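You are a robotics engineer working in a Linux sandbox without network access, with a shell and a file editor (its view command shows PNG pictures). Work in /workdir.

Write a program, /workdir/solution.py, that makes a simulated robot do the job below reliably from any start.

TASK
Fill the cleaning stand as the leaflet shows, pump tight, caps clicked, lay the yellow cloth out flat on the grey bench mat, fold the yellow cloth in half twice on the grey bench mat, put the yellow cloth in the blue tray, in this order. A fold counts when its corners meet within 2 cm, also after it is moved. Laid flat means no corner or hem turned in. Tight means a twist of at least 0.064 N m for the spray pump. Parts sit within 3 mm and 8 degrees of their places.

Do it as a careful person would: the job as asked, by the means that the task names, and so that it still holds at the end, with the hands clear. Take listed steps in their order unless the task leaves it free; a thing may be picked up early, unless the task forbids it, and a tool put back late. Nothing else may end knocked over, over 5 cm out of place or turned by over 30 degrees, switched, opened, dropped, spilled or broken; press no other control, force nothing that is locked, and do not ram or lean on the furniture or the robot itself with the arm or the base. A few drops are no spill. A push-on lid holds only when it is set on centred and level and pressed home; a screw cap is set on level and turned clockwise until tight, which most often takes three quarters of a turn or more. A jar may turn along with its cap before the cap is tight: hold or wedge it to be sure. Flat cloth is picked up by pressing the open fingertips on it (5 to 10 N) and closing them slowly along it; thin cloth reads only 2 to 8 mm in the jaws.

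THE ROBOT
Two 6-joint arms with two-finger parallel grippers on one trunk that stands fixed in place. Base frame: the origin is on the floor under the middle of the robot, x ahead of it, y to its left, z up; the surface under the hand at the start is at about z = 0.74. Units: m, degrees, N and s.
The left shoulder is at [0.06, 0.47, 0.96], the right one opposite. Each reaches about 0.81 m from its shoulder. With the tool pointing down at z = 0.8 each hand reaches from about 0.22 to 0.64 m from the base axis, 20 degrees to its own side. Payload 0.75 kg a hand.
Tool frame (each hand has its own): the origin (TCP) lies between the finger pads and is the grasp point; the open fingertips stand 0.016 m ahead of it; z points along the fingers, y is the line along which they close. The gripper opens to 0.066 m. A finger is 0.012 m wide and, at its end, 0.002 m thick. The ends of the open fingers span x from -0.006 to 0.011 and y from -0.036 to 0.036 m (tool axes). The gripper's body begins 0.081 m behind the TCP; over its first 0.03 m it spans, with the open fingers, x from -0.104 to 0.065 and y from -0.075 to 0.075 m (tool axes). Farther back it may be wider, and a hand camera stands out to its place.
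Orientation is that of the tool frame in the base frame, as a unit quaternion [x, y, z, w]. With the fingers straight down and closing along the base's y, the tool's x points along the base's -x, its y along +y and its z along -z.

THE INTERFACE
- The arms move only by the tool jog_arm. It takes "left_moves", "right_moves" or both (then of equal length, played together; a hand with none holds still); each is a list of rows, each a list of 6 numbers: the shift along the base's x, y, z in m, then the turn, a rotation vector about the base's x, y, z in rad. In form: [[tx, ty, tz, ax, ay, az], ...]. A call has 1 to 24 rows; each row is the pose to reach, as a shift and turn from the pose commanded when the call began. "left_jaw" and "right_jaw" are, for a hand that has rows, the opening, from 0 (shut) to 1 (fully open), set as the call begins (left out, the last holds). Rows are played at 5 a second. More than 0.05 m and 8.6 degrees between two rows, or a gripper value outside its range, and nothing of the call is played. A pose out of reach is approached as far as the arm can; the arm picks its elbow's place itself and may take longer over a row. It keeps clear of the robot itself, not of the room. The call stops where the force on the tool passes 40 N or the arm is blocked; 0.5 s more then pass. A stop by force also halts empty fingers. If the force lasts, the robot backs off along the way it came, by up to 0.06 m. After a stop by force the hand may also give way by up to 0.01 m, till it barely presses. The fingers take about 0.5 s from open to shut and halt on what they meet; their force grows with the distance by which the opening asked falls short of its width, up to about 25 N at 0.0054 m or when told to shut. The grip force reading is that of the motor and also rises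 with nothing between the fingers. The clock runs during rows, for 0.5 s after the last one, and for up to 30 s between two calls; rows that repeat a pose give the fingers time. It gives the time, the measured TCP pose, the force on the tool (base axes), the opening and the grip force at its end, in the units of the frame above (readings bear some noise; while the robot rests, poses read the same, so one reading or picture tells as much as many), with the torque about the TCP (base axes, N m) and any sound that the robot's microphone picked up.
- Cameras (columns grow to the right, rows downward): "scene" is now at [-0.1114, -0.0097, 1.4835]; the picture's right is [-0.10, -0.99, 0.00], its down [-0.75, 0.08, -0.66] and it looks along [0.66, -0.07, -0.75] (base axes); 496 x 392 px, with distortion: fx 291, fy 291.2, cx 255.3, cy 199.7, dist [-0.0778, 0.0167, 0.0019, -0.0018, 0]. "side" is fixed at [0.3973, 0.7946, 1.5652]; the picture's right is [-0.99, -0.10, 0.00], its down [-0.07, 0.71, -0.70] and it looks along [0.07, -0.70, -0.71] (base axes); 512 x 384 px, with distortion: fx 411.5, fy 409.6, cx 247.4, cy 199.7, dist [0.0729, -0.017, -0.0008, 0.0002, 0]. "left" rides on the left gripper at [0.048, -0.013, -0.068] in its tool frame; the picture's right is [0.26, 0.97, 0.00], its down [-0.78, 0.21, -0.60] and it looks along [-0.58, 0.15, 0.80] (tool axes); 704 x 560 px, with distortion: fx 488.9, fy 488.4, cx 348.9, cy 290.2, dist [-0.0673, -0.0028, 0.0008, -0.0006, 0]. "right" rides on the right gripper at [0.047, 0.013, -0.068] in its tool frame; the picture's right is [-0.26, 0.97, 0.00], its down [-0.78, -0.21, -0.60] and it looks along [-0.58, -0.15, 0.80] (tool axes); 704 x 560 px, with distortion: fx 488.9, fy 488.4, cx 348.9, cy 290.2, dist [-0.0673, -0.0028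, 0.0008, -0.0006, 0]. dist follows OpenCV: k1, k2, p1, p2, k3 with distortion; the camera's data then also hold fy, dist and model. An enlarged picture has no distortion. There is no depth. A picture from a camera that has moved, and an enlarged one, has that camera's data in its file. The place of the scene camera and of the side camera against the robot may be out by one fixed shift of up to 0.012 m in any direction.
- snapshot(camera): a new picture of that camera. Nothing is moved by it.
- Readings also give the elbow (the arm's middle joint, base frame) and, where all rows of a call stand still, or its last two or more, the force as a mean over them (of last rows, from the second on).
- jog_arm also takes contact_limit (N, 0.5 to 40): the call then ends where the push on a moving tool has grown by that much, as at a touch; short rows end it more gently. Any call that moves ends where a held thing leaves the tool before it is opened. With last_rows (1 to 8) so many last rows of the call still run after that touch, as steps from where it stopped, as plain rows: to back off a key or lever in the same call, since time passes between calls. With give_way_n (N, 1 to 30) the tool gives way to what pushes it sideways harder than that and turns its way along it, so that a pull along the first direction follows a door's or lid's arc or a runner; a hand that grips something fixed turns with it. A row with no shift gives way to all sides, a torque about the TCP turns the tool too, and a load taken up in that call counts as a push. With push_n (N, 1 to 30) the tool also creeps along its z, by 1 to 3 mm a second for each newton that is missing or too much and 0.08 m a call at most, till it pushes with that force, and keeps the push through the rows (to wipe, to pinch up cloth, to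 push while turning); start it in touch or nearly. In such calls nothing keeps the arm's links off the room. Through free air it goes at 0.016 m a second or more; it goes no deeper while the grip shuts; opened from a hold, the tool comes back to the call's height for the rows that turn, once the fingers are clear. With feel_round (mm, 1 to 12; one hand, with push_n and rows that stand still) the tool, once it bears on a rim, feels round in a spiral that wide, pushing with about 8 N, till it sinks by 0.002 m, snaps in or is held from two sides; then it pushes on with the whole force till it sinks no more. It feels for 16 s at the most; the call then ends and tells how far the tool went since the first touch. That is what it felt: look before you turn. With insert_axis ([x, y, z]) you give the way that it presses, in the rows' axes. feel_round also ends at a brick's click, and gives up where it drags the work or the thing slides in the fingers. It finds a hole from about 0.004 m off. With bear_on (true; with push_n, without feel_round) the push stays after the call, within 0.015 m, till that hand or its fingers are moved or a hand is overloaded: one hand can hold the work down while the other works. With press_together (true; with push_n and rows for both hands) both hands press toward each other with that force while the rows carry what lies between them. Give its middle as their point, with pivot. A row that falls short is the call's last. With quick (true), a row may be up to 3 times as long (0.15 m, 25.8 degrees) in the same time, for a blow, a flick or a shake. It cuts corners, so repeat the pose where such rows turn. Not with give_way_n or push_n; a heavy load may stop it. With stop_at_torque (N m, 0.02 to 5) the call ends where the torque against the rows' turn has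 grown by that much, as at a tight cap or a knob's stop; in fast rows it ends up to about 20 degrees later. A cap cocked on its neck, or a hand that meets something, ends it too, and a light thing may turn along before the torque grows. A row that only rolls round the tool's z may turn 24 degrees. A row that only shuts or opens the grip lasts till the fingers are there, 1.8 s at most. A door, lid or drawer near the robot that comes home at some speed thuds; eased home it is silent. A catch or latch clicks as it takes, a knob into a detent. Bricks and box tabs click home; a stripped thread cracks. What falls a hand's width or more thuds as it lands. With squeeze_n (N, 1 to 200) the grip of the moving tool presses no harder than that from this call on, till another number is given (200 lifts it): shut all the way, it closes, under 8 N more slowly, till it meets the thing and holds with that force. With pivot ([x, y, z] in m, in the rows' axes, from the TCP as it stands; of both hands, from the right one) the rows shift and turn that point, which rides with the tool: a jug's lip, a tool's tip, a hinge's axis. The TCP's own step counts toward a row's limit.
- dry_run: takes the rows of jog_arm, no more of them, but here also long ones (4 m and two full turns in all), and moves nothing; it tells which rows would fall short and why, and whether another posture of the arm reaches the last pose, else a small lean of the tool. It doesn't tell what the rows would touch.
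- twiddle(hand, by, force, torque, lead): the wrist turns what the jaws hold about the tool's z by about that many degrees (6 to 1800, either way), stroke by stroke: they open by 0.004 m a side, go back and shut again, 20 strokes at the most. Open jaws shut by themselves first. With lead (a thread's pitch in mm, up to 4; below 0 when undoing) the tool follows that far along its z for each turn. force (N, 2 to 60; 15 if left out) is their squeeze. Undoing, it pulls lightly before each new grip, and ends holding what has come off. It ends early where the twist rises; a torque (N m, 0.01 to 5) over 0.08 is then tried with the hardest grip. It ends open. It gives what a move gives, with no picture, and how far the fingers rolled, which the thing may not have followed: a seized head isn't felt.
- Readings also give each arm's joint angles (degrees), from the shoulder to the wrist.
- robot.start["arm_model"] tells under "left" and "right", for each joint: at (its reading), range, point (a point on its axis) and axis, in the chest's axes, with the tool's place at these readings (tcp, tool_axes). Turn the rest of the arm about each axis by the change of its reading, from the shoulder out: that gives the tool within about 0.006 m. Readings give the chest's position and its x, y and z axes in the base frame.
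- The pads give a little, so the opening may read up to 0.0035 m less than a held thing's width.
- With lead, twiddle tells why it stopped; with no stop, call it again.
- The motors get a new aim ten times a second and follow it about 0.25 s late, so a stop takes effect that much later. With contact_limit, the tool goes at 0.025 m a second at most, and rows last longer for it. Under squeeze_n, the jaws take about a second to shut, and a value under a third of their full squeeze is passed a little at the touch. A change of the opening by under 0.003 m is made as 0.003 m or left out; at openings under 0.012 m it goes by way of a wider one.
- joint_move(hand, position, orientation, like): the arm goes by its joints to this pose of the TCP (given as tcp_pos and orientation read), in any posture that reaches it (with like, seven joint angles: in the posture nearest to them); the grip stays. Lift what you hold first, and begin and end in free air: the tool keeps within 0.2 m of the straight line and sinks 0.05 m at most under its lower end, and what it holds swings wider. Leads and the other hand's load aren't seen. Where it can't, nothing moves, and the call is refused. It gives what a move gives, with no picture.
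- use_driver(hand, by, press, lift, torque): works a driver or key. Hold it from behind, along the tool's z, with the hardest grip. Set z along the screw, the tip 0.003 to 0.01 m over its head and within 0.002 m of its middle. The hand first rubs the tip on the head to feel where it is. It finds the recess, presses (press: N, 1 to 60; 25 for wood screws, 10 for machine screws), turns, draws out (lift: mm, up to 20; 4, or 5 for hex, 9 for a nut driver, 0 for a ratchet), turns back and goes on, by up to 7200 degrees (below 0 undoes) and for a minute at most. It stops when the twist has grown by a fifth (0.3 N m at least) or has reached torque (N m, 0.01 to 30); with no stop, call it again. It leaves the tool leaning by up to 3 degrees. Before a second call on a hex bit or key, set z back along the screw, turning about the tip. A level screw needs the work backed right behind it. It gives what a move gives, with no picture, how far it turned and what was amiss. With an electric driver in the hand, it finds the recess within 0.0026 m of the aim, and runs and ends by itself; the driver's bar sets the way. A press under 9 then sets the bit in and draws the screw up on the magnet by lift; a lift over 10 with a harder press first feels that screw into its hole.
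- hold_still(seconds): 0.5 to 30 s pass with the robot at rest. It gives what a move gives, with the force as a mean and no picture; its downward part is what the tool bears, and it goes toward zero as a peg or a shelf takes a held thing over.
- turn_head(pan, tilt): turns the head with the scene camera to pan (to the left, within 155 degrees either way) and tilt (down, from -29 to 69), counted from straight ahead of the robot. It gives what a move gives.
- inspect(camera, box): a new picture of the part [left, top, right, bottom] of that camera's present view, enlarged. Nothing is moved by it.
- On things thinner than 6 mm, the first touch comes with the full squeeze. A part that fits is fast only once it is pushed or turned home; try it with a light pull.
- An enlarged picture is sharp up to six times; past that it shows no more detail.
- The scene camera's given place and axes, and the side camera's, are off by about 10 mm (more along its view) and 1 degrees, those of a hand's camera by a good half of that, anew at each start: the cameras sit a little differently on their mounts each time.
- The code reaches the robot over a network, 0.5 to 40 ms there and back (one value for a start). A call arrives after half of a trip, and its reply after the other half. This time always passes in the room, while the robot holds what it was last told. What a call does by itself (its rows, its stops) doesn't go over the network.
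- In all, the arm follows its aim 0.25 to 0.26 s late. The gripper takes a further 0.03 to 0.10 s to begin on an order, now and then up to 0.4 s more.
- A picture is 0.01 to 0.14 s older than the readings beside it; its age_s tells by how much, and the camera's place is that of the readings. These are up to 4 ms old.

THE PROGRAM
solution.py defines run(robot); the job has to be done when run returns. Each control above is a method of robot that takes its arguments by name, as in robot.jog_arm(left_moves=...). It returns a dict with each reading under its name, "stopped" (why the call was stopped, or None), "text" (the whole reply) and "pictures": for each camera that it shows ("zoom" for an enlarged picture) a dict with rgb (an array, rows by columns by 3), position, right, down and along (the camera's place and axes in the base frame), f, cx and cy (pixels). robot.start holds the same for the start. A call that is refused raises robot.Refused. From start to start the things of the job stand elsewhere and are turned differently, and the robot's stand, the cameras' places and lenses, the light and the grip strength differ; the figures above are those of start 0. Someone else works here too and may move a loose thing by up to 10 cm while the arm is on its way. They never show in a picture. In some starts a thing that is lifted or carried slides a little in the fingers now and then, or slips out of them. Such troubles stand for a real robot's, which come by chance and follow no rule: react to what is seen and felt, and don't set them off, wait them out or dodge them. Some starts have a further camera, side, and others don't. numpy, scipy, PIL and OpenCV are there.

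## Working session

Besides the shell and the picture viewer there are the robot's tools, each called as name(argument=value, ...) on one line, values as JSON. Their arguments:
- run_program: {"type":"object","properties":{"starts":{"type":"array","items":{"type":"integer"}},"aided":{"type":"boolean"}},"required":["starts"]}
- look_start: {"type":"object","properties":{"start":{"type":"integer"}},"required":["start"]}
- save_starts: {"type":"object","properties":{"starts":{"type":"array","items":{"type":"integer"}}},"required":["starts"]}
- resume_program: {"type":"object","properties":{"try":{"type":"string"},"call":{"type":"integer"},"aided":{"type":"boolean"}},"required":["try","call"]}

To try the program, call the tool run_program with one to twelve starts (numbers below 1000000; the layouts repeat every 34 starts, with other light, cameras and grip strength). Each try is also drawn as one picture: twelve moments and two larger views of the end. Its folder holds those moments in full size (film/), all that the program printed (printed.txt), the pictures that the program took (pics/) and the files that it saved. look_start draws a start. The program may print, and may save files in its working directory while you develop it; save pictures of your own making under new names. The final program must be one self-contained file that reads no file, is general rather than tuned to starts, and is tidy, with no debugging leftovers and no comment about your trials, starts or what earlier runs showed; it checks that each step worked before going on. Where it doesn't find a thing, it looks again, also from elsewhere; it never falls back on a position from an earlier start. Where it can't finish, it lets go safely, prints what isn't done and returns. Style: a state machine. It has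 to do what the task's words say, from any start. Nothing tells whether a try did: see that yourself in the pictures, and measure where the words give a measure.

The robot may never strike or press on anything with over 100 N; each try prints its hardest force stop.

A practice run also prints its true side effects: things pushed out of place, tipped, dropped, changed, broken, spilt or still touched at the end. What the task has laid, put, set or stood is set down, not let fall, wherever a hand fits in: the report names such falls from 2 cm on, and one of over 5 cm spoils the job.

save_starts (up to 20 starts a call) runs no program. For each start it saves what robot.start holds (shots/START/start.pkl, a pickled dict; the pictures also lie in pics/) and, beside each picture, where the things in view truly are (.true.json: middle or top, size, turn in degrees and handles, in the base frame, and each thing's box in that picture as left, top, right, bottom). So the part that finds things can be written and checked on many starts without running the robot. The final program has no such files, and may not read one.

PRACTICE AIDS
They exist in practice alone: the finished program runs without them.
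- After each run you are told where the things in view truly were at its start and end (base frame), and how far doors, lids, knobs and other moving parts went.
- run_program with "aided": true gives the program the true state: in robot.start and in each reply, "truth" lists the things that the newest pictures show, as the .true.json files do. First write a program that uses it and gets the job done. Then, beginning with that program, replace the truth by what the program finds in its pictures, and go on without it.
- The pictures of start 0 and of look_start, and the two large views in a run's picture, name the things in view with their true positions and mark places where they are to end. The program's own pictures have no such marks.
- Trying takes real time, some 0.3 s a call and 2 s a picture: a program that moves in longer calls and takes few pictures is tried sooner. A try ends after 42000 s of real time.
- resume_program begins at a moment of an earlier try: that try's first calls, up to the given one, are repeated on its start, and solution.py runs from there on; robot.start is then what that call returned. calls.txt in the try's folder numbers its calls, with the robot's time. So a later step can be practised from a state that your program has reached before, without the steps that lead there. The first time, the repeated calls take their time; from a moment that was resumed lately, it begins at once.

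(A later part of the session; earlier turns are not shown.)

```bash
cd /workdir && python3 - <<'E'
import re
def sub(f,a,b,n=1):
    s=open(f).read(); assert s.count(a)>=1,(f,a); open(f,'w').write(s.replace(a,b) if n==0 else s.replace(a,b,n))
# shapes
sub('parts/p50_shapes.py','''class Slab:
''','''class Squeezed(Turned):
    """A round thing that the fingers press flatter along its y."""

    def __init__(self, shape, share):
        vars(self).update(vars(shape))
        self.scale = np.array([1, share, 1])

    def edges(self, eye):
        points, tangents = super().edges(eye / self.scale)
        return points * self.scale, unit(tangents * self.scale)


class Slab:
''')
f='parts/p55_things.py'
sub(f,'''    Each grip is (height on the part, distance ahead of the TCP) in mm; only the first serves for mounting it.
    """

    def __init__(self, shape, bands, rests, grips, squeeze):
        self.shape, self.bands, self.squeeze = shape, bands, squeeze
''','''    Each grip is (height on the part, distance ahead of the TCP) in mm; only the first serves for mounting it.
    Under its squeeze, a soft part keeps only a share of its width.
    """

    def __init__(self, shape, bands, rests, grips, squeeze, share=1.0):
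        self.shape, self.bands, self.squeeze = shape, bands, squeeze
        self.held_shape = Squeezed(shape, share)
''')
sub(f,"grips=[(46, 7)], squeeze=10),","grips=[(46, 7)], squeeze=10, share=0.905),")
sub(f,'''LEAFLET, LEAFLET_LEAN = Slab((282, 420, 4), 0, spacing=12), 20 * DEG
''','''LEAFLET, LEAFLET_LEAN = Slab((282, 420, 4), 0, spacing=12), 20 * DEG


def seat_of(name, base):
    """The pose of a part that is mounted on its base."""
    return base.pose * Pose(np.r_[HOLES.get(name, (0, 0))[:2], MOUNTS[name][1]] * MM, np.eye(3))


def entry_of(name):
    """How far a part goes in, from the rim to its seat."""
    return (MOUNTS[name][2] - MOUNTS[name][1]) * MM


def sits_right(name, thing, seat):
    """Whether the part is in its seat; the pump sits loosely till it is screwed on."""
    off, slack = thing.point(entry_of(name)) - seat.world(UP * entry_of(name)), 2 if name == "spray pump" else 1
    return max(length(off[:2]) / 0.004, off[2] / 0.005, angle_between(thing.pose.R[:, 2], UP) / (7 * DEG)) < slack


def wobble(shift, rise, tilt):
    return twists(np.diag([shift, shift, rise]), np.eye(3)[:2] * tilt)
''')
f='parts/p65_bench.py'
sub(f,'''    def refresh(self, more_views=()):
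        """Check that the loose parts are where they were, and search for those that are not."""
        views = self.overview() + list(more_views)
''','''    def on_seat(self, name, seat, more_views=()):
        """The part, as the cameras see it on or about its seat, and the share of its edges that show."""
        views = list(more_views) + [self.cell.view("scene", seat.p + UP * 0.04, 0.07)]
        thing, others, axis = Thing(PARTS[name].shape, seat), self.others(name), seat.R[:, 2]
        take_best(thing, views, twists(np.outer(np.arange(-8 if name == "spray pump" else -2, 9) * MM, axis)), others)
        edges = fit_edges(thing, views, wobble(1 * MM, 1.5 * MM, 2.5 * DEG), others)
        if edges < 0.6:
            other, leans = Thing(thing.shape, seat), np.arange(-24, 25, 4)[:, None] * DEG
            take_best(other, views, grid_of(twists(np.outer(np.arange(0, 26, 3) * MM, axis)), *(
                twists(turns=leans * way, about=axis * entry_of(name)) for way in np.eye(3)[:2])), others, 2 * MM)
            rival = fit_edges(other, views, wobble(2 * MM, 2 * MM, 3 * DEG), others)
            if rival > edges + 0.08:
                thing, edges = other, rival
        return thing, edges * ((colour_share(name, thing, views, others) or 1) > 0.15)

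    def locate_on_seat(self, name):
        base = MOUNTS[name][0]
        if base in self.mounted | {"stand"}:
            seat = seat_of(name, self.things[base])
            thing, edges = self.on_seat(name, seat)
            note("  on seat", name, edges)
            if edges > 0.55:
                self.things[name] = thing
                if sits_right(name, thing, seat):
                    self.mounted.add(name)

    def refresh_fixtures(self, views):
        """Search for the stand and the block where they no longer show; what they bear goes along with them."""
        for name, riders in (("stand", self.mounted), ("block", {"post"})):
            known = self.things.get(name)
            if known and fit_edges(Thing(known.shape, known.pose), views, table_freedom(known, 2 * MM), self.others(name)) < 0.4:
                riders = {rider: self.things.pop(rider) for rider in riders & self.things.keys()}
                self.locate(name, views)
                move = self.things.setdefault(name, known).pose * known.pose.inverse()
                note("  fixture", name, known.pose.offset_to(self.things[name].pose) * 1e3)
                self.things.update({rider: Thing(thing.shape, move * thing.pose) for rider, thing in riders.items()})

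    def refresh(self, more_views=()):
        """Check that the things are where they were, and search for those that are not."""
        views = self.overview() + list(more_views)
        self.refresh_fixtures(views)
''')
sub(f,'''            if name not in self.things:
                self.locate(name, views)

    def room''','''            if name not in self.things and not self.locate(name, views):
                self.locate_on_seat(name)

    def room''')
E
sed -n 60,120p parts/p60_see.py
```

```text
        count += shown
    return (total / count).astype(np.float32)


def likely_poses(rest, views, allowed, count):
    """The allowed places where a resting thing's colours show best, as (score, pose); blanks count on open ground only."""
    border = int(max(np.hypot(*spot[:2]) for spot in rest.spots + rest.blanks) * MM / CELL) + 2
    window = tuple(slice(max(0, along.min() - border), along.max() + border) for along in np.nonzero(allowed))
    cells, allowed = CELLS[window], allowed[window]
    maps = {kind: votes(views, cells, *kind) for kind in {spot[2:] for spot in rest.spots}}

    ground = ndimage.binary_erosion(allowed, iterations=3, border_value=1) | ~ndimage.binary_fill_holes(allowed)

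    def mean_of(spots, yaw, weight=1):
        shifts = [rot_z(yaw) @ [x, y, 0] * MM / CELL for x, y, *_ in spots]
        return np.mean([cv2.warpAffine(maps[spot[2:]] * weight, np.float32([[1, 0, -shift[1]], [0, 1, -shift[0]]]),
                                       allowed.shape[::-1]) for spot, shift in zip(spots, shifts)], 0)

    groups = [[spot for spot in rest.spots if spot[4] == colour] for colour in {spot[4] for spot in rest.spots}]
    scores = np.array([np.prod([mean_of(group, yaw) for group in groups], 0) ** (1 / len(groups))
                       - mean_of(rest.blanks, yaw, ground) for yaw in rest.yaws])
    best = cv2.GaussianBlur(scores.max(0), (0, 0), 0.8) * allowed
    peaks = np.argwhere((best == ndimage.maximum_filter(best, 7)) & (best > 0.08))
    peaks = peaks[np.argsort(-best[tuple(peaks.T)])[:count]]
    return [(best[i, j], Pose(cells[i, j], rot_z(rest.yaws[scores[:, i, j].argmax()])) * rest.pose) for i, j in peaks]


def colour_share(name, thing, views, others=()):
    """How well a part's bands of colour show where it is supposed to be; None if they are out of sight."""
    found = []
    for view in views:
        for radius, z, colour in PARTS[name].bands:
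            centre, axis = thing.point(z * MM), thing.pose.R[:, 2]
            point = (centre + unit(np.cross(axis, np.cross(view.pose.p - centre, axis))) * radius * MM)[None]
            if view.shows(view.project(point), 3)[0] and not thing.covered(point, view, others)[0]:
                found.append(likeness(view.pick(tones(view), view.project(point)), colour)[0])
    return np.mean(found) if found else None


def table_freedom(thing, shift):
    """How a thing that rests on the table may be off its supposed pose."""
    axis = thing.pose.R[:, 2]
    shifts = np.diag([shift, shift, 1.0 * MM])
    if is_lying(thing):
        return twists(shifts, [UP * 8 * DEG, np.cross(UP, axis) * 2 * DEG], axis * thing.shape.height * 0.6)
    if isinstance(thing.shape, Slab):
        return twists(shifts, [UP * 3 * DEG])
    return twists(shifts, np.eye(3)[:2] * 0.3 * DEG)


def home_in(thing, views, others=(), reach=6 * MM):
    """Fit a resting thing that is known to about that reach; returns the share of its edges that show."""
    take_best(thing, views, level_search(reach, max(1.0 * MM, reach / 7)), others, reach / 3)
    if is_lying(thing):
        take_best(thing, views, twists(np.outer(np.arange(-18, 19) * MM, thing.pose.R[:, 2] * [1, 1, 0])), others)
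    if isinstance(thing.shape, Slab) or is_lying(thing):
        step = min(1.5 * DEG, 1.2 * MM / thing.shape.radius)
        take_best(thing, views, grid_of(yaw_search(thing, 7 * step, step), level_search(2 * MM, 1 * MM)), others)
    return fit_edges(thing, views, table_freedom(thing, 3 * MM), others)
```

```bash
cd /workdir && cat > dev/ed.py <<'E'
def sub(f,a,b):
    f='/workdir/parts/'+[x for x in __import__('os').listdir('/workdir/parts') if x.startswith(f)][0]
    s=open(f).read(); assert s.count(a)==1,(f,s.count(a),a); open(f,'w').write(s.replace(a,b))
def cut(f,a,z,b):
    """replace from a up to (not including) z"""
    f='/workdir/parts/'+[x for x in __import__('os').listdir('/workdir/parts') if x.startswith(f)][0]
    s=open(f).read(); assert s.count(a)==1,(f,s.count(a),a); i=s.index(a); j=s.index(z,i+1) if z else len(s); open(f,'w').write(s[:i]+b+s[j:])
E
cd dev && python3 - <<'E'
from ed import *
sub('p65','''        return thing, edges * ((colour_share(name, thing, views, others) or 1) > 0.15)

    def locate_on_seat(self, name):
        base = MOUNTS[name][0]
        if base in self.mounted | {"stand"}:
            seat = seat_of(name, self.things[base])
            thing, edges = self.on_seat(name, seat)
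            note("  on seat", name, edges)
            if edges > 0.55:
                self.things[name] = thing
                if sits_right(name, thing, seat):
                    self.mounted.add(name)
''','''        return thing, edges

    def seat(self, name):
        return seat_of(name, self.things[MOUNTS[name][0]])

    def locate_on_seat(self, name, views):
        """Look whether a part is on its seat, be it ever so badly."""
        if MOUNTS[name][0] not in self.mounted | {"stand"}:
            return False
        thing, edges = self.on_seat(name, self.seat(name))
        note("  on seat", name, edges, colour_share(name, thing, views, self.others()))
        if edges < 0.58 or (colour_share(name, thing, views, self.others()) or 0) < 0.25:
            return False
        self.things[name] = thing
        if sits_right(name, thing, self.seat(name)):
            self.mounted.add(name)
        return True
''')
sub('p65','''            if name not in self.things and not self.locate(name, views):
                self.locate_on_seat(name)
''','''            if name not in self.things and not self.locate_on_seat(name, views):
                self.locate(name, views)
''')
cut('p75','CLICK_FORCES =','class Fitter','''CLICK_FORCES = range(9, 76, 6)
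COLLAR_GRIP, COLLAR_SQUEEZE = (0.0645, 0.014, 0.002), 16
STROKE_STEP, TURN_BETWEEN_LOOKS = 8 * DEG, 300 * DEG
THREAD_TRAVEL, BOTTLE_PLAY = 0.0035, 0.006
TIGHT_TWIST = 0.14  # as the wrist reads it, with its own friction
NUDGES = np.array([[0, 0, 0]] * 3 + [[1, 1, 0], [-1, -1, 0], [1, -1, 0], [-1, 1, 0]]) * 1.4 * MM


''')
sub('p75','''        self.twists = []
''','''        self.wedge, self.thread_started, self.stuck_strokes = 9, False, 0
''')
sub('p75','''        start, end = self.bench.things[name].pose, seat_of(name, self.bench.things[MOUNTS[name][0]])
        end = Pose(end.p, np.eye(3))
''','''        start, end = self.bench.things[name].pose, Pose(self.bench.seat(name).p, np.eye(3))
''')
cut('p75','''        found = Thing(thing.shape, before)
''','''    def reach_round''','''        found, seated = Thing(thing.shape, before), before.p[2] > TABLE + 0.002 and self.bench.is_by_seat(name)
        edges = fit_edges(found, views, wobble(1.5 * MM, 1.5 * MM, 2 * DEG), others) if seated else home_in(found, views, others)
        if seated and edges < 0.55:
            found, edges = self.bench.on_seat(name, self.bench.seat(name), views)
        note("  hover", name, edges, before.offset_to(found.pose)[:3] * 1e3)
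        if edges < (0.35 if seated else 0.52):
            self.bench.forget(name)
            raise Trouble(f"the {name} is not where it was")
        thing.pose = found.pose
        tool = (found.pose * before.inverse() * tool if is_lying(thing)
                else tool.shifted(found.point(grip.height) - before.world(UP * grip.height)))
        self.check_room(name, tool)
        return tool

    def check_room(self, name, tool):
        base = [MOUNTS[name][0]] if MOUNTS[name][0] in PARTS else []
        if not within_reach(self.hand, tool, 5 * DEG) or self.bench.arm_room(self.hand, tool, self.arm.width, [name] + base) < -2 * MM:
            raise Trouble(f"the {name} needs another grip")

''')
sub('p75','''before.p[2] > TABLE + 0.002 and self.bench.is_by_seat(name)''','''self.bench.is_by_seat(name)''')
sub('p65','''    def locate_on_seat(''','''    def is_by_seat(self, name):
        return MOUNTS[name][0] in self.mounted | {"stand"} and length(self.things[name].pose.p - self.seat(name).p) < 0.03

    def locate_on_seat(''')
sub('p75','''        self.load, self.origin = grip, self.arm.pose
''','''        self.load, self.origin = grip, part.pose
''')
cut('p75','''    def put_back(self):''','''    def tool_for''','''    def put_back(self):
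        """Put the load down where it was taken, or else on a free spot; if that has failed before, right below the hand."""
        grip, origin, self.origin = self.load, self.origin, None
        for place in [origin] + self.planner.free_places(grip.name) if origin else []:
            stance = self.planner.stance(self.hand, grip, place, LEAVING_GAPS, 0.03, base=MOUNTS[grip.name][0])
            if stance.tool:
                return self.set_down(stance.tool, place)
        drop = (self.arm.pose * grip.held).world(grip.part.skin)[:, 2].min() - TABLE
        path = straight(self.hand, self.arm.pose, self.arm.pose.shifted(-UP * drop), 0.007)
        self.cell.play({self.hand: self.arm.aims_along(path)}, contact_limit=20)
        self.let_go(grip.opening(0.012))

''')
sub('p75',''', 0.03, base=MOUNTS[grip.name][0])''',''', 0.03)''')
sub('p90','''        self.fitter.put_back()
''','''        if self.fitter.load:
            self.fitter.put_back()
''')
cut('p70','''    def free_spots(''','''    def route(''','''    def free_places(self, name):
        """Poses in which a part may rest on a roomy spot that both hands reach, the nearest to the stand first."""
        bench, rest = self.bench, PARTS[name].rests[0 if name != "dust brush" else 1]
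        cells = CELLS[::8, ::8][ndimage.binary_erosion(bench.mat & (bench.heap == 0), iterations=10)[::8, ::8]]
        cells = cells[(bench.room(cells + UP * 0.02, [name]) > 0.055) & (cells[:, 0] > 0.27)]
        far = np.max([length((cells - SHOULDER[hand])[:, :2]) for hand in HANDS], 0)
        spots = cells[np.argsort(far + 0.3 * length(cells - bench.things["stand"].pose.p))]
        return [Pose(spot, rot_z(yaw)) * rest.pose for spot in spots[:40:4] for yaw in rest.yaws[::4]]

    def relay(self, name, start, end, rise):
        """The first of two transfers by way of a free spot on the mat, or None."""
        best = None
        for count, between in enumerate(self.free_places(name)):
            second = self.transfer(name, between, end, rise, best.cost if best else np.inf)
            first = second and self.transfer(name, start, between, 0, best.cost - second.cost if best else np.inf)
            if first:
                first.cost += second.cost
                best = first
            if best and best.cost < 70 + count and count >= 8:
                break
        return best

''')
sub('p75','''Thing(grip.part.shape, tool * held), tool.R''','''Thing(grip.part.held_shape, tool * held), tool.R''')
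sub('p75','''        grip.held = tool.inverse() * thing.pose

    def sight_seat''','''        grip.held = tool.inverse() * thing.pose

    def range_load(self, hand_view, head_view):
        """The hand's camera tells poorly how far off the load's foot is; the head's camera may tell it better."""
        tool, others = self.arm.pose, self.bench.others()
        first, second = (Thing(self.load.part.held_shape, tool * self.load.held) for _ in range(2))
        ray = unit(first.pose.p - hand_view.pose.p)
        side = unit(np.cross(ray, first.pose.p - head_view.pose.p))
        steps = np.arange(-5, 6)[:, None] * MM
        take_best(second, [head_view], grid_of(twists(steps * 0.8 * ray), twists(steps * 0.5 * side)), others)
        shares = [fit_edges(thing, [head_view], twists([ray * slack, side * slack / 2]), others, (1.2, 0.9))
                  for thing, slack in ((first, 0.1 * MM), (second, 1.5 * MM))]
        note("  ranged", np.round(shares, 2), (second.pose.p - first.pose.p) * 1e3)
        if shares[1] > max(0.55, shares[0] + 0.12):
            self.load.held = tool.inverse() * second.pose

    def sight_seat''')
cut('p75','''        near = Thing(base.shape, base.pose)
''','''    def press_home''','''        near = Thing(base.shape, base.pose)
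        near_edges = fit_edges(near, views[:1], twists(np.diag([1.5, 1.5, 0.5]) * MM), others)
        far = Thing(base.shape, near.pose)
        far_edges = fit_edges(far, views[1:], twists(views[1].pose.R.T[:2] * 2 * MM), others)
        note("  sight", near_edges, far_edges, (near.pose.p - base.pose.p) * 1e3, (far.pose.p - near.pose.p) * 1e3)
        if base_name == "stand" and max(near_edges, far_edges) < 0.4:
            raise Trouble("the stand is not where it was")
        views[1].pose = views[1].pose.shifted(near.pose.p - far.pose.p)
        self.refit_load(views)
        self.range_load(*views)
        return seat_of(name, near)

    def insert(self):
        """Lower the load into its seat; where it lands on the rim, lift it, look and try again."""
        entry = entry_of(self.load.name)
        caught = max(entry - 0.0065, 0.003)
        self.cell.heard = ""
        for nudge in NUDGES:
            seat = self.sight_seat()
            goal = self.tool_for(Pose(seat.p + nudge, np.eye(3)))
            self.check_room(self.load.name, goal)
            self.glide((goal.shifted(UP * (entry + 0.006)), 0.008), (goal.shifted(UP * caught), 0.004))
            note("  caught", goal.shifted(UP * caught).offset_to(self.arm.pose)[:3] * 1e3)
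            if self.arm.pose.p[2] < goal.p[2] + caught + 0.0015:
                self.glide((goal.shifted(-UP * 0.0015), 0.005))
                note("  in", goal.offset_to(self.arm.pose)[:3] * 1e3)
                if self.arm.pose.p[2] < goal.p[2] + 0.006:
                    return seat
            self.glide((goal.shifted(UP * (entry + 0.014)), 0.008))
            self.check_hold()
        raise Trouble(f"the {self.load.name} does not go into its place")

''')
cut('p75','''    def sight_mounted''',None,'''    def check_mount(self, name, seat):
        """Look whether the part sits in its place; if it leans or stands proud there, note how."""
        thing, edges = self.bench.on_seat(name, seat, [self.cell.view(self.hand)])
        note("  mounted", name, edges, (thing.pose.p - seat.p) * 1e3, angle_between(thing.pose.R[:, 2], UP) / DEG)
        if edges < 0.4:
            self.bench.forget(name)
            raise Trouble(f"the {name} is not in its place")
        self.bench.things[name] = thing
        if not sits_right(name, thing, seat):
            self.bench.mounted.discard(name)
            raise Trouble(f"the {name} does not sit right")
        if name in HOLES:
            thing.pose.p[2] = seat.p[2]
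        self.bench.mounted.add(name)

    def screwing_stroke(self):
        """A grip on the pump's collar from above, and the longest clockwise run of tool poses that is clear."""
        pump, best = self.bench.things["spray pump"], (0, None, None)
        for lean, bend in itertools.product((0, 8, 16, 24), (24, 16)):
            handicap = lean / 2 + 24 - bend
            if best[0] + handicap < 30:
                grip = Grip("spray pump", lean * DEG, *COLLAR_GRIP)
                tools = [Pose(pump.point(grip.height) - UP * grip.height, rot_z(-yaw)) * grip.held.inverse()
                         for yaw in np.arange(0, 2 * np.pi, STROKE_STEP)]
                clear = [all(within_reach("left", pose, bend * DEG) and self.bench.arm_room(
                    "left", pose, grip.opening(0.014), ["spray pump", "spray bottle"]) > 0.003
                    for pose in (tool, tool * HOVER)) for tool in tools]
                for fits, run in itertools.groupby(zip(clear * 2, tools * 2), key=lambda pair: pair[0]):
                    run = [tool for _, tool in run]
                    if fits and len(run) > 7 and (len(run) - handicap > best[0] or not best[1]):
                        best = len(run) - handicap, grip, run
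        if not best[1]:
            raise Trouble("the hand has no room to turn the pump")
        return best[1:]

    def wedging(self, aim):
        """How the wrist has to be led aside for one finger to jam the bottle in its hole."""
        side = unit(at_height(forward(self.hand, aim).R[:, 1], 0))
        wrist = jacobian(self.hand, aim)[:3, 3:5]
        lead = np.linalg.lstsq(wrist, side * BOTTLE_PLAY, rcond=None)[0] + COMPLIANCE[3:5] * (self.wedge * side @ wrist)
        return np.r_[0, 0, 0, lead, 0]

    def twist(self, tools):
        """Turn the held pump through these poses till it sticks; returns how many it went through.

        To start the thread, the pump is pressed down, and at first not wedged.
        """
        arm, starting, done, stiff = self.arm, not self.thread_started, 0, 0
        plain = np.array(arm.aims_along([tool.shifted(-UP * 0.002 * starting) for tool in tools]))
        plain += arm.pushing(-UP * 4) * starting
        aims = [aim + self.wedging(aim) * (ramp(k, 6, 12) if starting else 1) for k, aim in enumerate(plain)]
        self.thread_started = True
        while done < len(aims) and stiff < 2:
            rows = aims[done:done + (2 if stiff else 3 if self.stuck_strokes else 5)]
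            stopped = self.cell.play({self.hand: rows})
            if stopped or arm.width < 0.018:
                self.wedge *= 0.75 if stopped and "force" in stopped else 1
                self.stuck_strokes += stiff
                raise Trouble("the pump has slipped in the fingers")
            done += len(rows)
            twist = -arm.torque @ forward(self.hand, arm.q).R[:, 2]
            note("  twisted", done, "%.2f" % twist, tools[done - 1].offset_to(arm.pose)[:3] * 1e3, arm.force, arm.width)
            probe("twist")
            stiff = stiff + 1 if twist > TIGHT_TWIST else 0
            self.stuck_strokes *= stiff > 0 or done <= 3
        self.stuck_strokes += stiff == 2
        self.cell.play({self.hand: [plain[done - 1]]})
        return done

    def tighten(self):
        """Screw the pump on till two strokes in a row stick, or it is time to look at it; returns whether they did."""
        self.use("left")
        grip, tools = self.screwing_stroke()
        first = self.hover_over(grip, tools[0], 0.014)
        tools = [tool.shifted(first.p - tools[0].p) for tool in tools]
        turned = 0
        while True:
            self.reach_round(grip, tools[0])
            self.close_on(grip, COLLAR_SQUEEZE)
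            done = self.twist(tools)
            turned += done * STROKE_STEP
            if self.stuck_strokes >= 2 or turned > TURN_BETWEEN_LOOKS and not self.stuck_strokes:
                self.let_go(grip.opening(0.014))
                return self.stuck_strokes >= 2
            self.cell.grip({self.hand: grip.opening(0.014)})
            self.cell.follow({self.hand: [tool.toward(tool * HOVER, 0.2) for tool in tools[done - 1::-1]]})

    def screwed_down(self):
        """How far the pump has gone down the bottle's neck."""
        seat = self.bench.seat("spray pump")
        self.check_mount("spray pump", seat)
        return seat.p[2] - self.bench.things["spray pump"].pose.p[2]
''')
cut('p90','''        fitter.tighten(wedge''','''    def click''','''        stuck, down = fitter.tighten(), fitter.screwed_down()
        note("  screwed", stuck, down * 1e3)
        probe("mounted", self.name)
        if stuck and down > THREAD_TRAVEL:
            self.fastened.add(self.name)
        elif stuck:
            fitter.stuck_strokes = 1
        return self.choose

''')
sub('p90','''seat_of(name, self.bench.things[MOUNTS[name][0]]))''','''self.bench.seat(name))''')
sub('p90','"tighten": 8, "click": 2','"tighten": 10, "click": 3')
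E
grep -n "def ramp" -A3 ../parts/p00_base.py; grep -n "def note" -A3 ../parts/p00_base.py;  grep -n "def probe" -A3 ../parts/*.py
```

```text
29:def note(*words):
30-    """Report progress."""
31-    print(*words)
32-
../parts/p00_base.py:34:def probe(*words):
../parts/p00_base.py-35-    pass
../parts/p00_base.py-36-
../parts/p00_base.py-37-
```

```bash
cd /workdir/dev && grep -n "def ramp" ../parts/*.py && python3 - <<'E'
from ed import *
sub('p75','''turned > TURN_BETWEEN_LOOKS and not self.stuck_strokes:''','''turned > TURN_BETWEEN_LOOKS * (1 + self.stuck_strokes):''')
sub('p75','''        self.check_room(name, tool)
''','''        self.check_room(name, tool, -0.002)
''')
sub('p75','''def check_room(self, name, tool):''','''def check_room(self, name, tool, least):''')
sub('p75','''        if not within_reach(self.hand, tool, 5 * DEG) or self.bench.arm_room(self.hand, tool, self.arm.width, [name] + base) < -2 * MM:
''','''        if self.bench.arm_room(self.hand, tool, self.arm.width, [name] + base) < least:
''')
sub('p75','''self.check_room(self.load.name, goal)''','''self.check_room(self.load.name, goal, -0.005)''')
s=open('e_probe.py').read()
s=s.replace('''    elif tag=='released':
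        for h in name: c.view(h)
''','''    elif tag=='ends':
        t=TAP.truth.get('yellow cloth')
        if t: C=np.array(t['own_corners']); note('  TRUE ends',[None if f is None else ((f-C[length((C-f)[:,:2]).argmin()])*1e3).round().astype(int).tolist() for f in name],(C*1e3).ravel().round().astype(int))
''')
open('e_probe.py','w').write(s)
open('e9.py','w').write('''exec(open('/workdir/dev/e_common.py').read())
exec(open('/workdir/dev/e_probe.py').read())
def exp(robot):
    global JOB
    JOB=Job(robot); JOB.run()
''')
E
tail -8 t_plan.py; time (python3 t_plan.py 3 8 10 22 25 0 24 | cut -c1-260)
```

```text
../parts/p60_see.py:18:def ramp(values, low, high):
                F.planner.route(t.hand,cur[t.hand],t.pick.tool*HOVER,t.grip.opening(t.pick.gap))
                F.planner.route(t.hand,t.pick.tool.shifted(UP*0.03),t.place.tool.shifted(UP*(0.025+entry_of(name)*d)),t.grip.width,t.grip)
            except Trouble as e: out+='NOROUTE '
            cur=dict(PARKED); cur[t.hand]=t.place.tool*HOVER
            b.things[name].pose=t.place.tool*t.grip.held
            if d: break
        b.things[name].pose=seat_of(name,b.things[MOUNTS[name][0]])
    print(out,'%.0fs'%(time.time()-t0),flush=True)
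 3 -0.38 | L0/0:4 | L16/4:79 L40/54:27 | L0/0:1 | L0/0:2 | L0/0:10 | L0/0:2 | L5/5:18  4s
 8 -0.43 | L0/0:6 | L16/4:77 L40/54:28 | L0/0:3 | L0/0:2 | L40/40:65 | L0/0:1 | L0/0:10  4s
10 -0.48 | L40/40:53 | L24/70:45 | R5/5:19 L10/10:10 | L5/5:33 | L15/15:58 | L20/20:40 | R35/35:46  3s
22 -0.48 | L10/10:10 | L42/54:82 | L5/5:5 | L5/5:34 | L15/15:54 | L20/20:40 | L0/0:38 R35/35:38  3s
25 -0.53 | L35/35:36 | L16/4:72 R40/54:35 | L10/10:13 | R40/40:48 | R35/35:41 | L30/30:77 | L0/0:26 R25/25:26  5s
 0 -0.33 | L0/0:0 | L24/70:47 | L0/0:0 | L0/0:5 | L0/0:19 | L5/5:14 | L10/10:41  2s
24 -0.33 | L0/0:0 | L32/62:40 | L0/0:0 | L0/0:4 | L0/0:18 | L5/5:13 | L10/10:40  2s
real	0m21.447s
user	0m21.432s
sys	0m0.090s
```

```bash
cd /workdir/dev && cat > t_stroke.py <<'E'
from t_plan import *
seen=set()
for s in range(34):
    b,tr=layout(s); F=Fitter(b); F.hand='left'
    for n in ('spray bottle','spray pump'): b.things[n].pose=b.seat(n)
    t0=time.time()
    try: g,run=F.screwing_stroke(); print(s,'(%.2f %.2f) lean %.0f rows %d q2 %.0f %.1fs'%(*b.things['spray pump'].pose.p[:2],angle_between(g.held.R[:,2],-UP)/DEG,len(run),min(inverse('left',t)[2] for t in run)/DEG,time.time()-t0),end=' | ')
    except Trouble as e: print(s,'FAIL',end=' | ')
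E
python3 t_stroke.py; echo; python3 - <<'E'
s=open('mock.py').read()
s=s.replace("def joint_move(s,hand,position,orientation):","def joint_move(s,hand,position,orientation,like):")
s=s.replace("""        if tag=='taken' and J.folds_made==1: rect(0.04,0.185,-.15,.15)
        if tag=='taken' and J.folds_made==2: rect(0.04,0.185,-.04,.1)
""","""        if tag=='taken' and J.folds_made==1: M.poly=F.strip_places()[0]+UP*0.006
        if tag=='folded' and J.folds_made==2: q=M.poly; M.poly=np.array([(q[0]+q[3])/2,(q[1]+q[2])/2,q[2],q[3]])-X*0.06
""")
open('mock.py','w').write(s)
E
timeout 400 python3 mock.py 3 v 2>&1 | cut -c1-170 | grep -v "press\|swept\|stretch" | tail -50
```

```text
0 (0.60 0.31) lean 0 rows 39 q2 40 0.1s | 1 (0.55 0.36) lean 0 rows 42 q2 66 0.1s | 2 (0.55 0.21) lean 8 rows 28 q2 41 0.2s | 3 (0.55 0.26) lean 0 rows 41 q2 54 0.1s | 4 (0.55 0.26) lean 8 rows 37 q2 45 0.2s | 5 (0.55 0.31) lean 0 rows 42 q2 61 0.1s | 6 (0.50 0.31) lean 0 rows 42 q2 77 0.1s | 7 (0.55 0.21) lean 0 rows 42 q2 44 0.1s | 8 (0.50 0.21) lean 0 rows 41 q2 62 0.1s | 9 (0.55 0.26) lean 0 rows 41 q2 54 0.1s | 10 (0.55 0.16) lean 0 rows 19 q2 29 0.2s | 11 (0.55 0.16) lean 0 rows 19 q2 29 0.2s | 12 (0.55 0.36) lean 8 rows 41 q2 57 0.2s | 13 (0.55 0.26) lean 0 rows 41 q2 54 0.1s | 14 (0.55 0.26) lean 0 rows 41 q2 54 0.1s | 15 (0.55 0.26) lean 0 rows 41 q2 54 0.1s | 16 (0.60 0.26) lean 0 rows 21 q2 30 0.2s | 17 (0.55 0.26) lean 0 rows 41 q2 54 0.1s | 18 (0.50 0.21) lean 0 rows 41 q2 62 0.1s | 19 (0.55 0.26) lean 0 rows 41 q2 54 0.1s | 20 (0.55 0.26) lean 0 rows 41 q2 54 0.0s | 21 (0.55 0.36) lean 0 rows 42 q2 66 0.1s | 22 (0.55 0.16) lean 0 rows 19 q2 29 0.1s | 23 (0.55 0.36) lean 0 rows 42 q2 66 0.1s | 24 (0.60 0.31) lean 0 rows 41 q2 41 0.1s | 25 (0.55 0.11) lean 16 rows 17 q2 25 0.1s | 26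 (0.55 0.26) lean 0 rows 41 q2 54 0.1s | 27 (0.55 0.31) lean 0 rows 42 q2 61 0.1s | 28 (0.55 0.26) lean 0 rows 41 q2 54 0.1s | 29 (0.55 0.16) lean 0 rows 21 q2 30 0.1s | 30 (0.60 0.26) lean 0 rows 21 q2 30 0.1s | 31 (0.55 0.26) lean 0 rows 41 q2 55 0.1s | 32 (0.60 0.26) lean 0 rows 21 q2 30 0.1s | 33 (0.55 0.36) lean 0 rows 42 q2 66 0.1s | 
judge_cloth 0 1 cpu 0.7
0   SHAPE [279.7 149.1 278.9 149.2] [316.7 316.6] fill 1.008 area 0.467 [np.float64(1.0), np.float64(1.0), np.float64(1.0), np.float64(1.0)]
spread 0 3 cpu 0.7
0   ACTION 0.9689007418062596 [(array([0.3, 0. ]), np.float64(1.0)), (array([ 0.3, -0.2]), np.float64(0.9840024029403516))] stuck False
12   pinched [('left', array([ -4.2,   7.2, -17.9]), 0.004), ('right', array([ -8.6,  -8.5, -10.3]), 0.004)]
27   lay from 0.32999999999999996
judge_cloth 40 34 cpu 1.4
44   SHAPE [294.4 296.2 294.3 296.3] [417.5 417.7] fill 1.008 area 0.977 [np.float64(1.0), np.float64(1.0), np.float64(1.0), np.float64(1.0)]
fold 44 37 cpu 1.5
44   FOLD 1 [[ 0.3 -0.1  0.7]
 [ 0.6 -0.1  0.7]] {'left': (np.float64(-89.9732932859785), np.float64(3.997379966028999)), 'right': (np.float64(-89.9732932859785), np.float64(3.997379966028999))}
47   corner left [-0.3  0.9  0. ]
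47   corner right [ 0.5 -0.6  0. ]
56   pinched [('left', array([ -3.6,   6.6, -18.7]), 0.004), ('right', array([-3.3, -4.4, -6.5]), 0.004)]
57   flaps {'left': (np.float64(31.07956995399302), np.float64(8.893234145195601), 4.0), 'right': (np.float64(31.50894759698325), np.float64(-11.40678550047831), 4.0)}
70   ends ['scene'] [array([ 2.7, -0.8]), array([1.2, 0.2])]
71   ends ['scene'] [array([-1.5,  0.8]), array([ 0.5, -0.5])]
judge_cloth 77 60 cpu 2.9
81   SHAPE [149.  298.1 148.5 299. ] [333.4 333.7] fill 1.007 area 0.497 [np.float64(1.0), np.float64(1.0), np.float64(1.0), np.float64(1.0)]
fold 81 63 cpu 3.0
81   FOLD 2 [[ 0.5  0.   0.7]
 [ 0.5 -0.1  0.7]] {'left': (np.float64(-108.16753086104124), np.float64(21.987006219298994)), 'right': (np.float64(-69.4458334017871), np.float64(31.28712664916674))}
85   corner left [1.  1.4 0. ]
85   corner right [ 0.5 -0.1  0. ]
94   pinched [('left', array([ -5.4,   9. , -20.8]), 0.004), ('right', array([ -1.9,  -6. , -12.9]), 0.004)]
95   flaps {'left': (np.float64(28.23476612955368), np.float64(12.054009210953778), 4.0), 'right': (np.float64(31.999235915561123), np.float64(-15.179237535799926), 4.0)}
96   ends ['scene'] [None, None]
96   ends ('left', 'right') [None, None]
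97   ends ['scene'] [None, None]
97   ends ('left', 'right') [None, None]
judge_cloth 104 88 cpu 4.0
108   SHAPE [147.  147.3 147.2 147.5] [208.1 208.3] fill 1.010 area 0.243 [np.float64(1.0), np.float64(1.0), np.float64(1.0), np.float64(1.0)]
stow 108 91 cpu 4.2
113   corner right [ 5.7 -4.3  0. ]
121   pinched [('right', array([ -5.7,  -5.7, -24.6]), 0.004)]
judge_cloth 137 112 cpu 4.4
140   SHAPE [150.1 149.5 150.1 149.5] [212.2 211.5] fill 1.013 area 0.253 [np.float64(1.0), np.float64(1.0), np.float64(1.0), np.float64(1.0)]
finish 140 115 cpu 4.5
140 Not done: mount the spray bottle, mount the spray pump, tighten the spray pump, mount the blue cap, click the blue cap, mount the dust brush, mount the swab tube, mou
```

```bash
cd /workdir/dev && python3 mk.py e9.py && rm -rf ../parts_015 && cp -r ../parts ../parts_015
```

```text
(no output)
```

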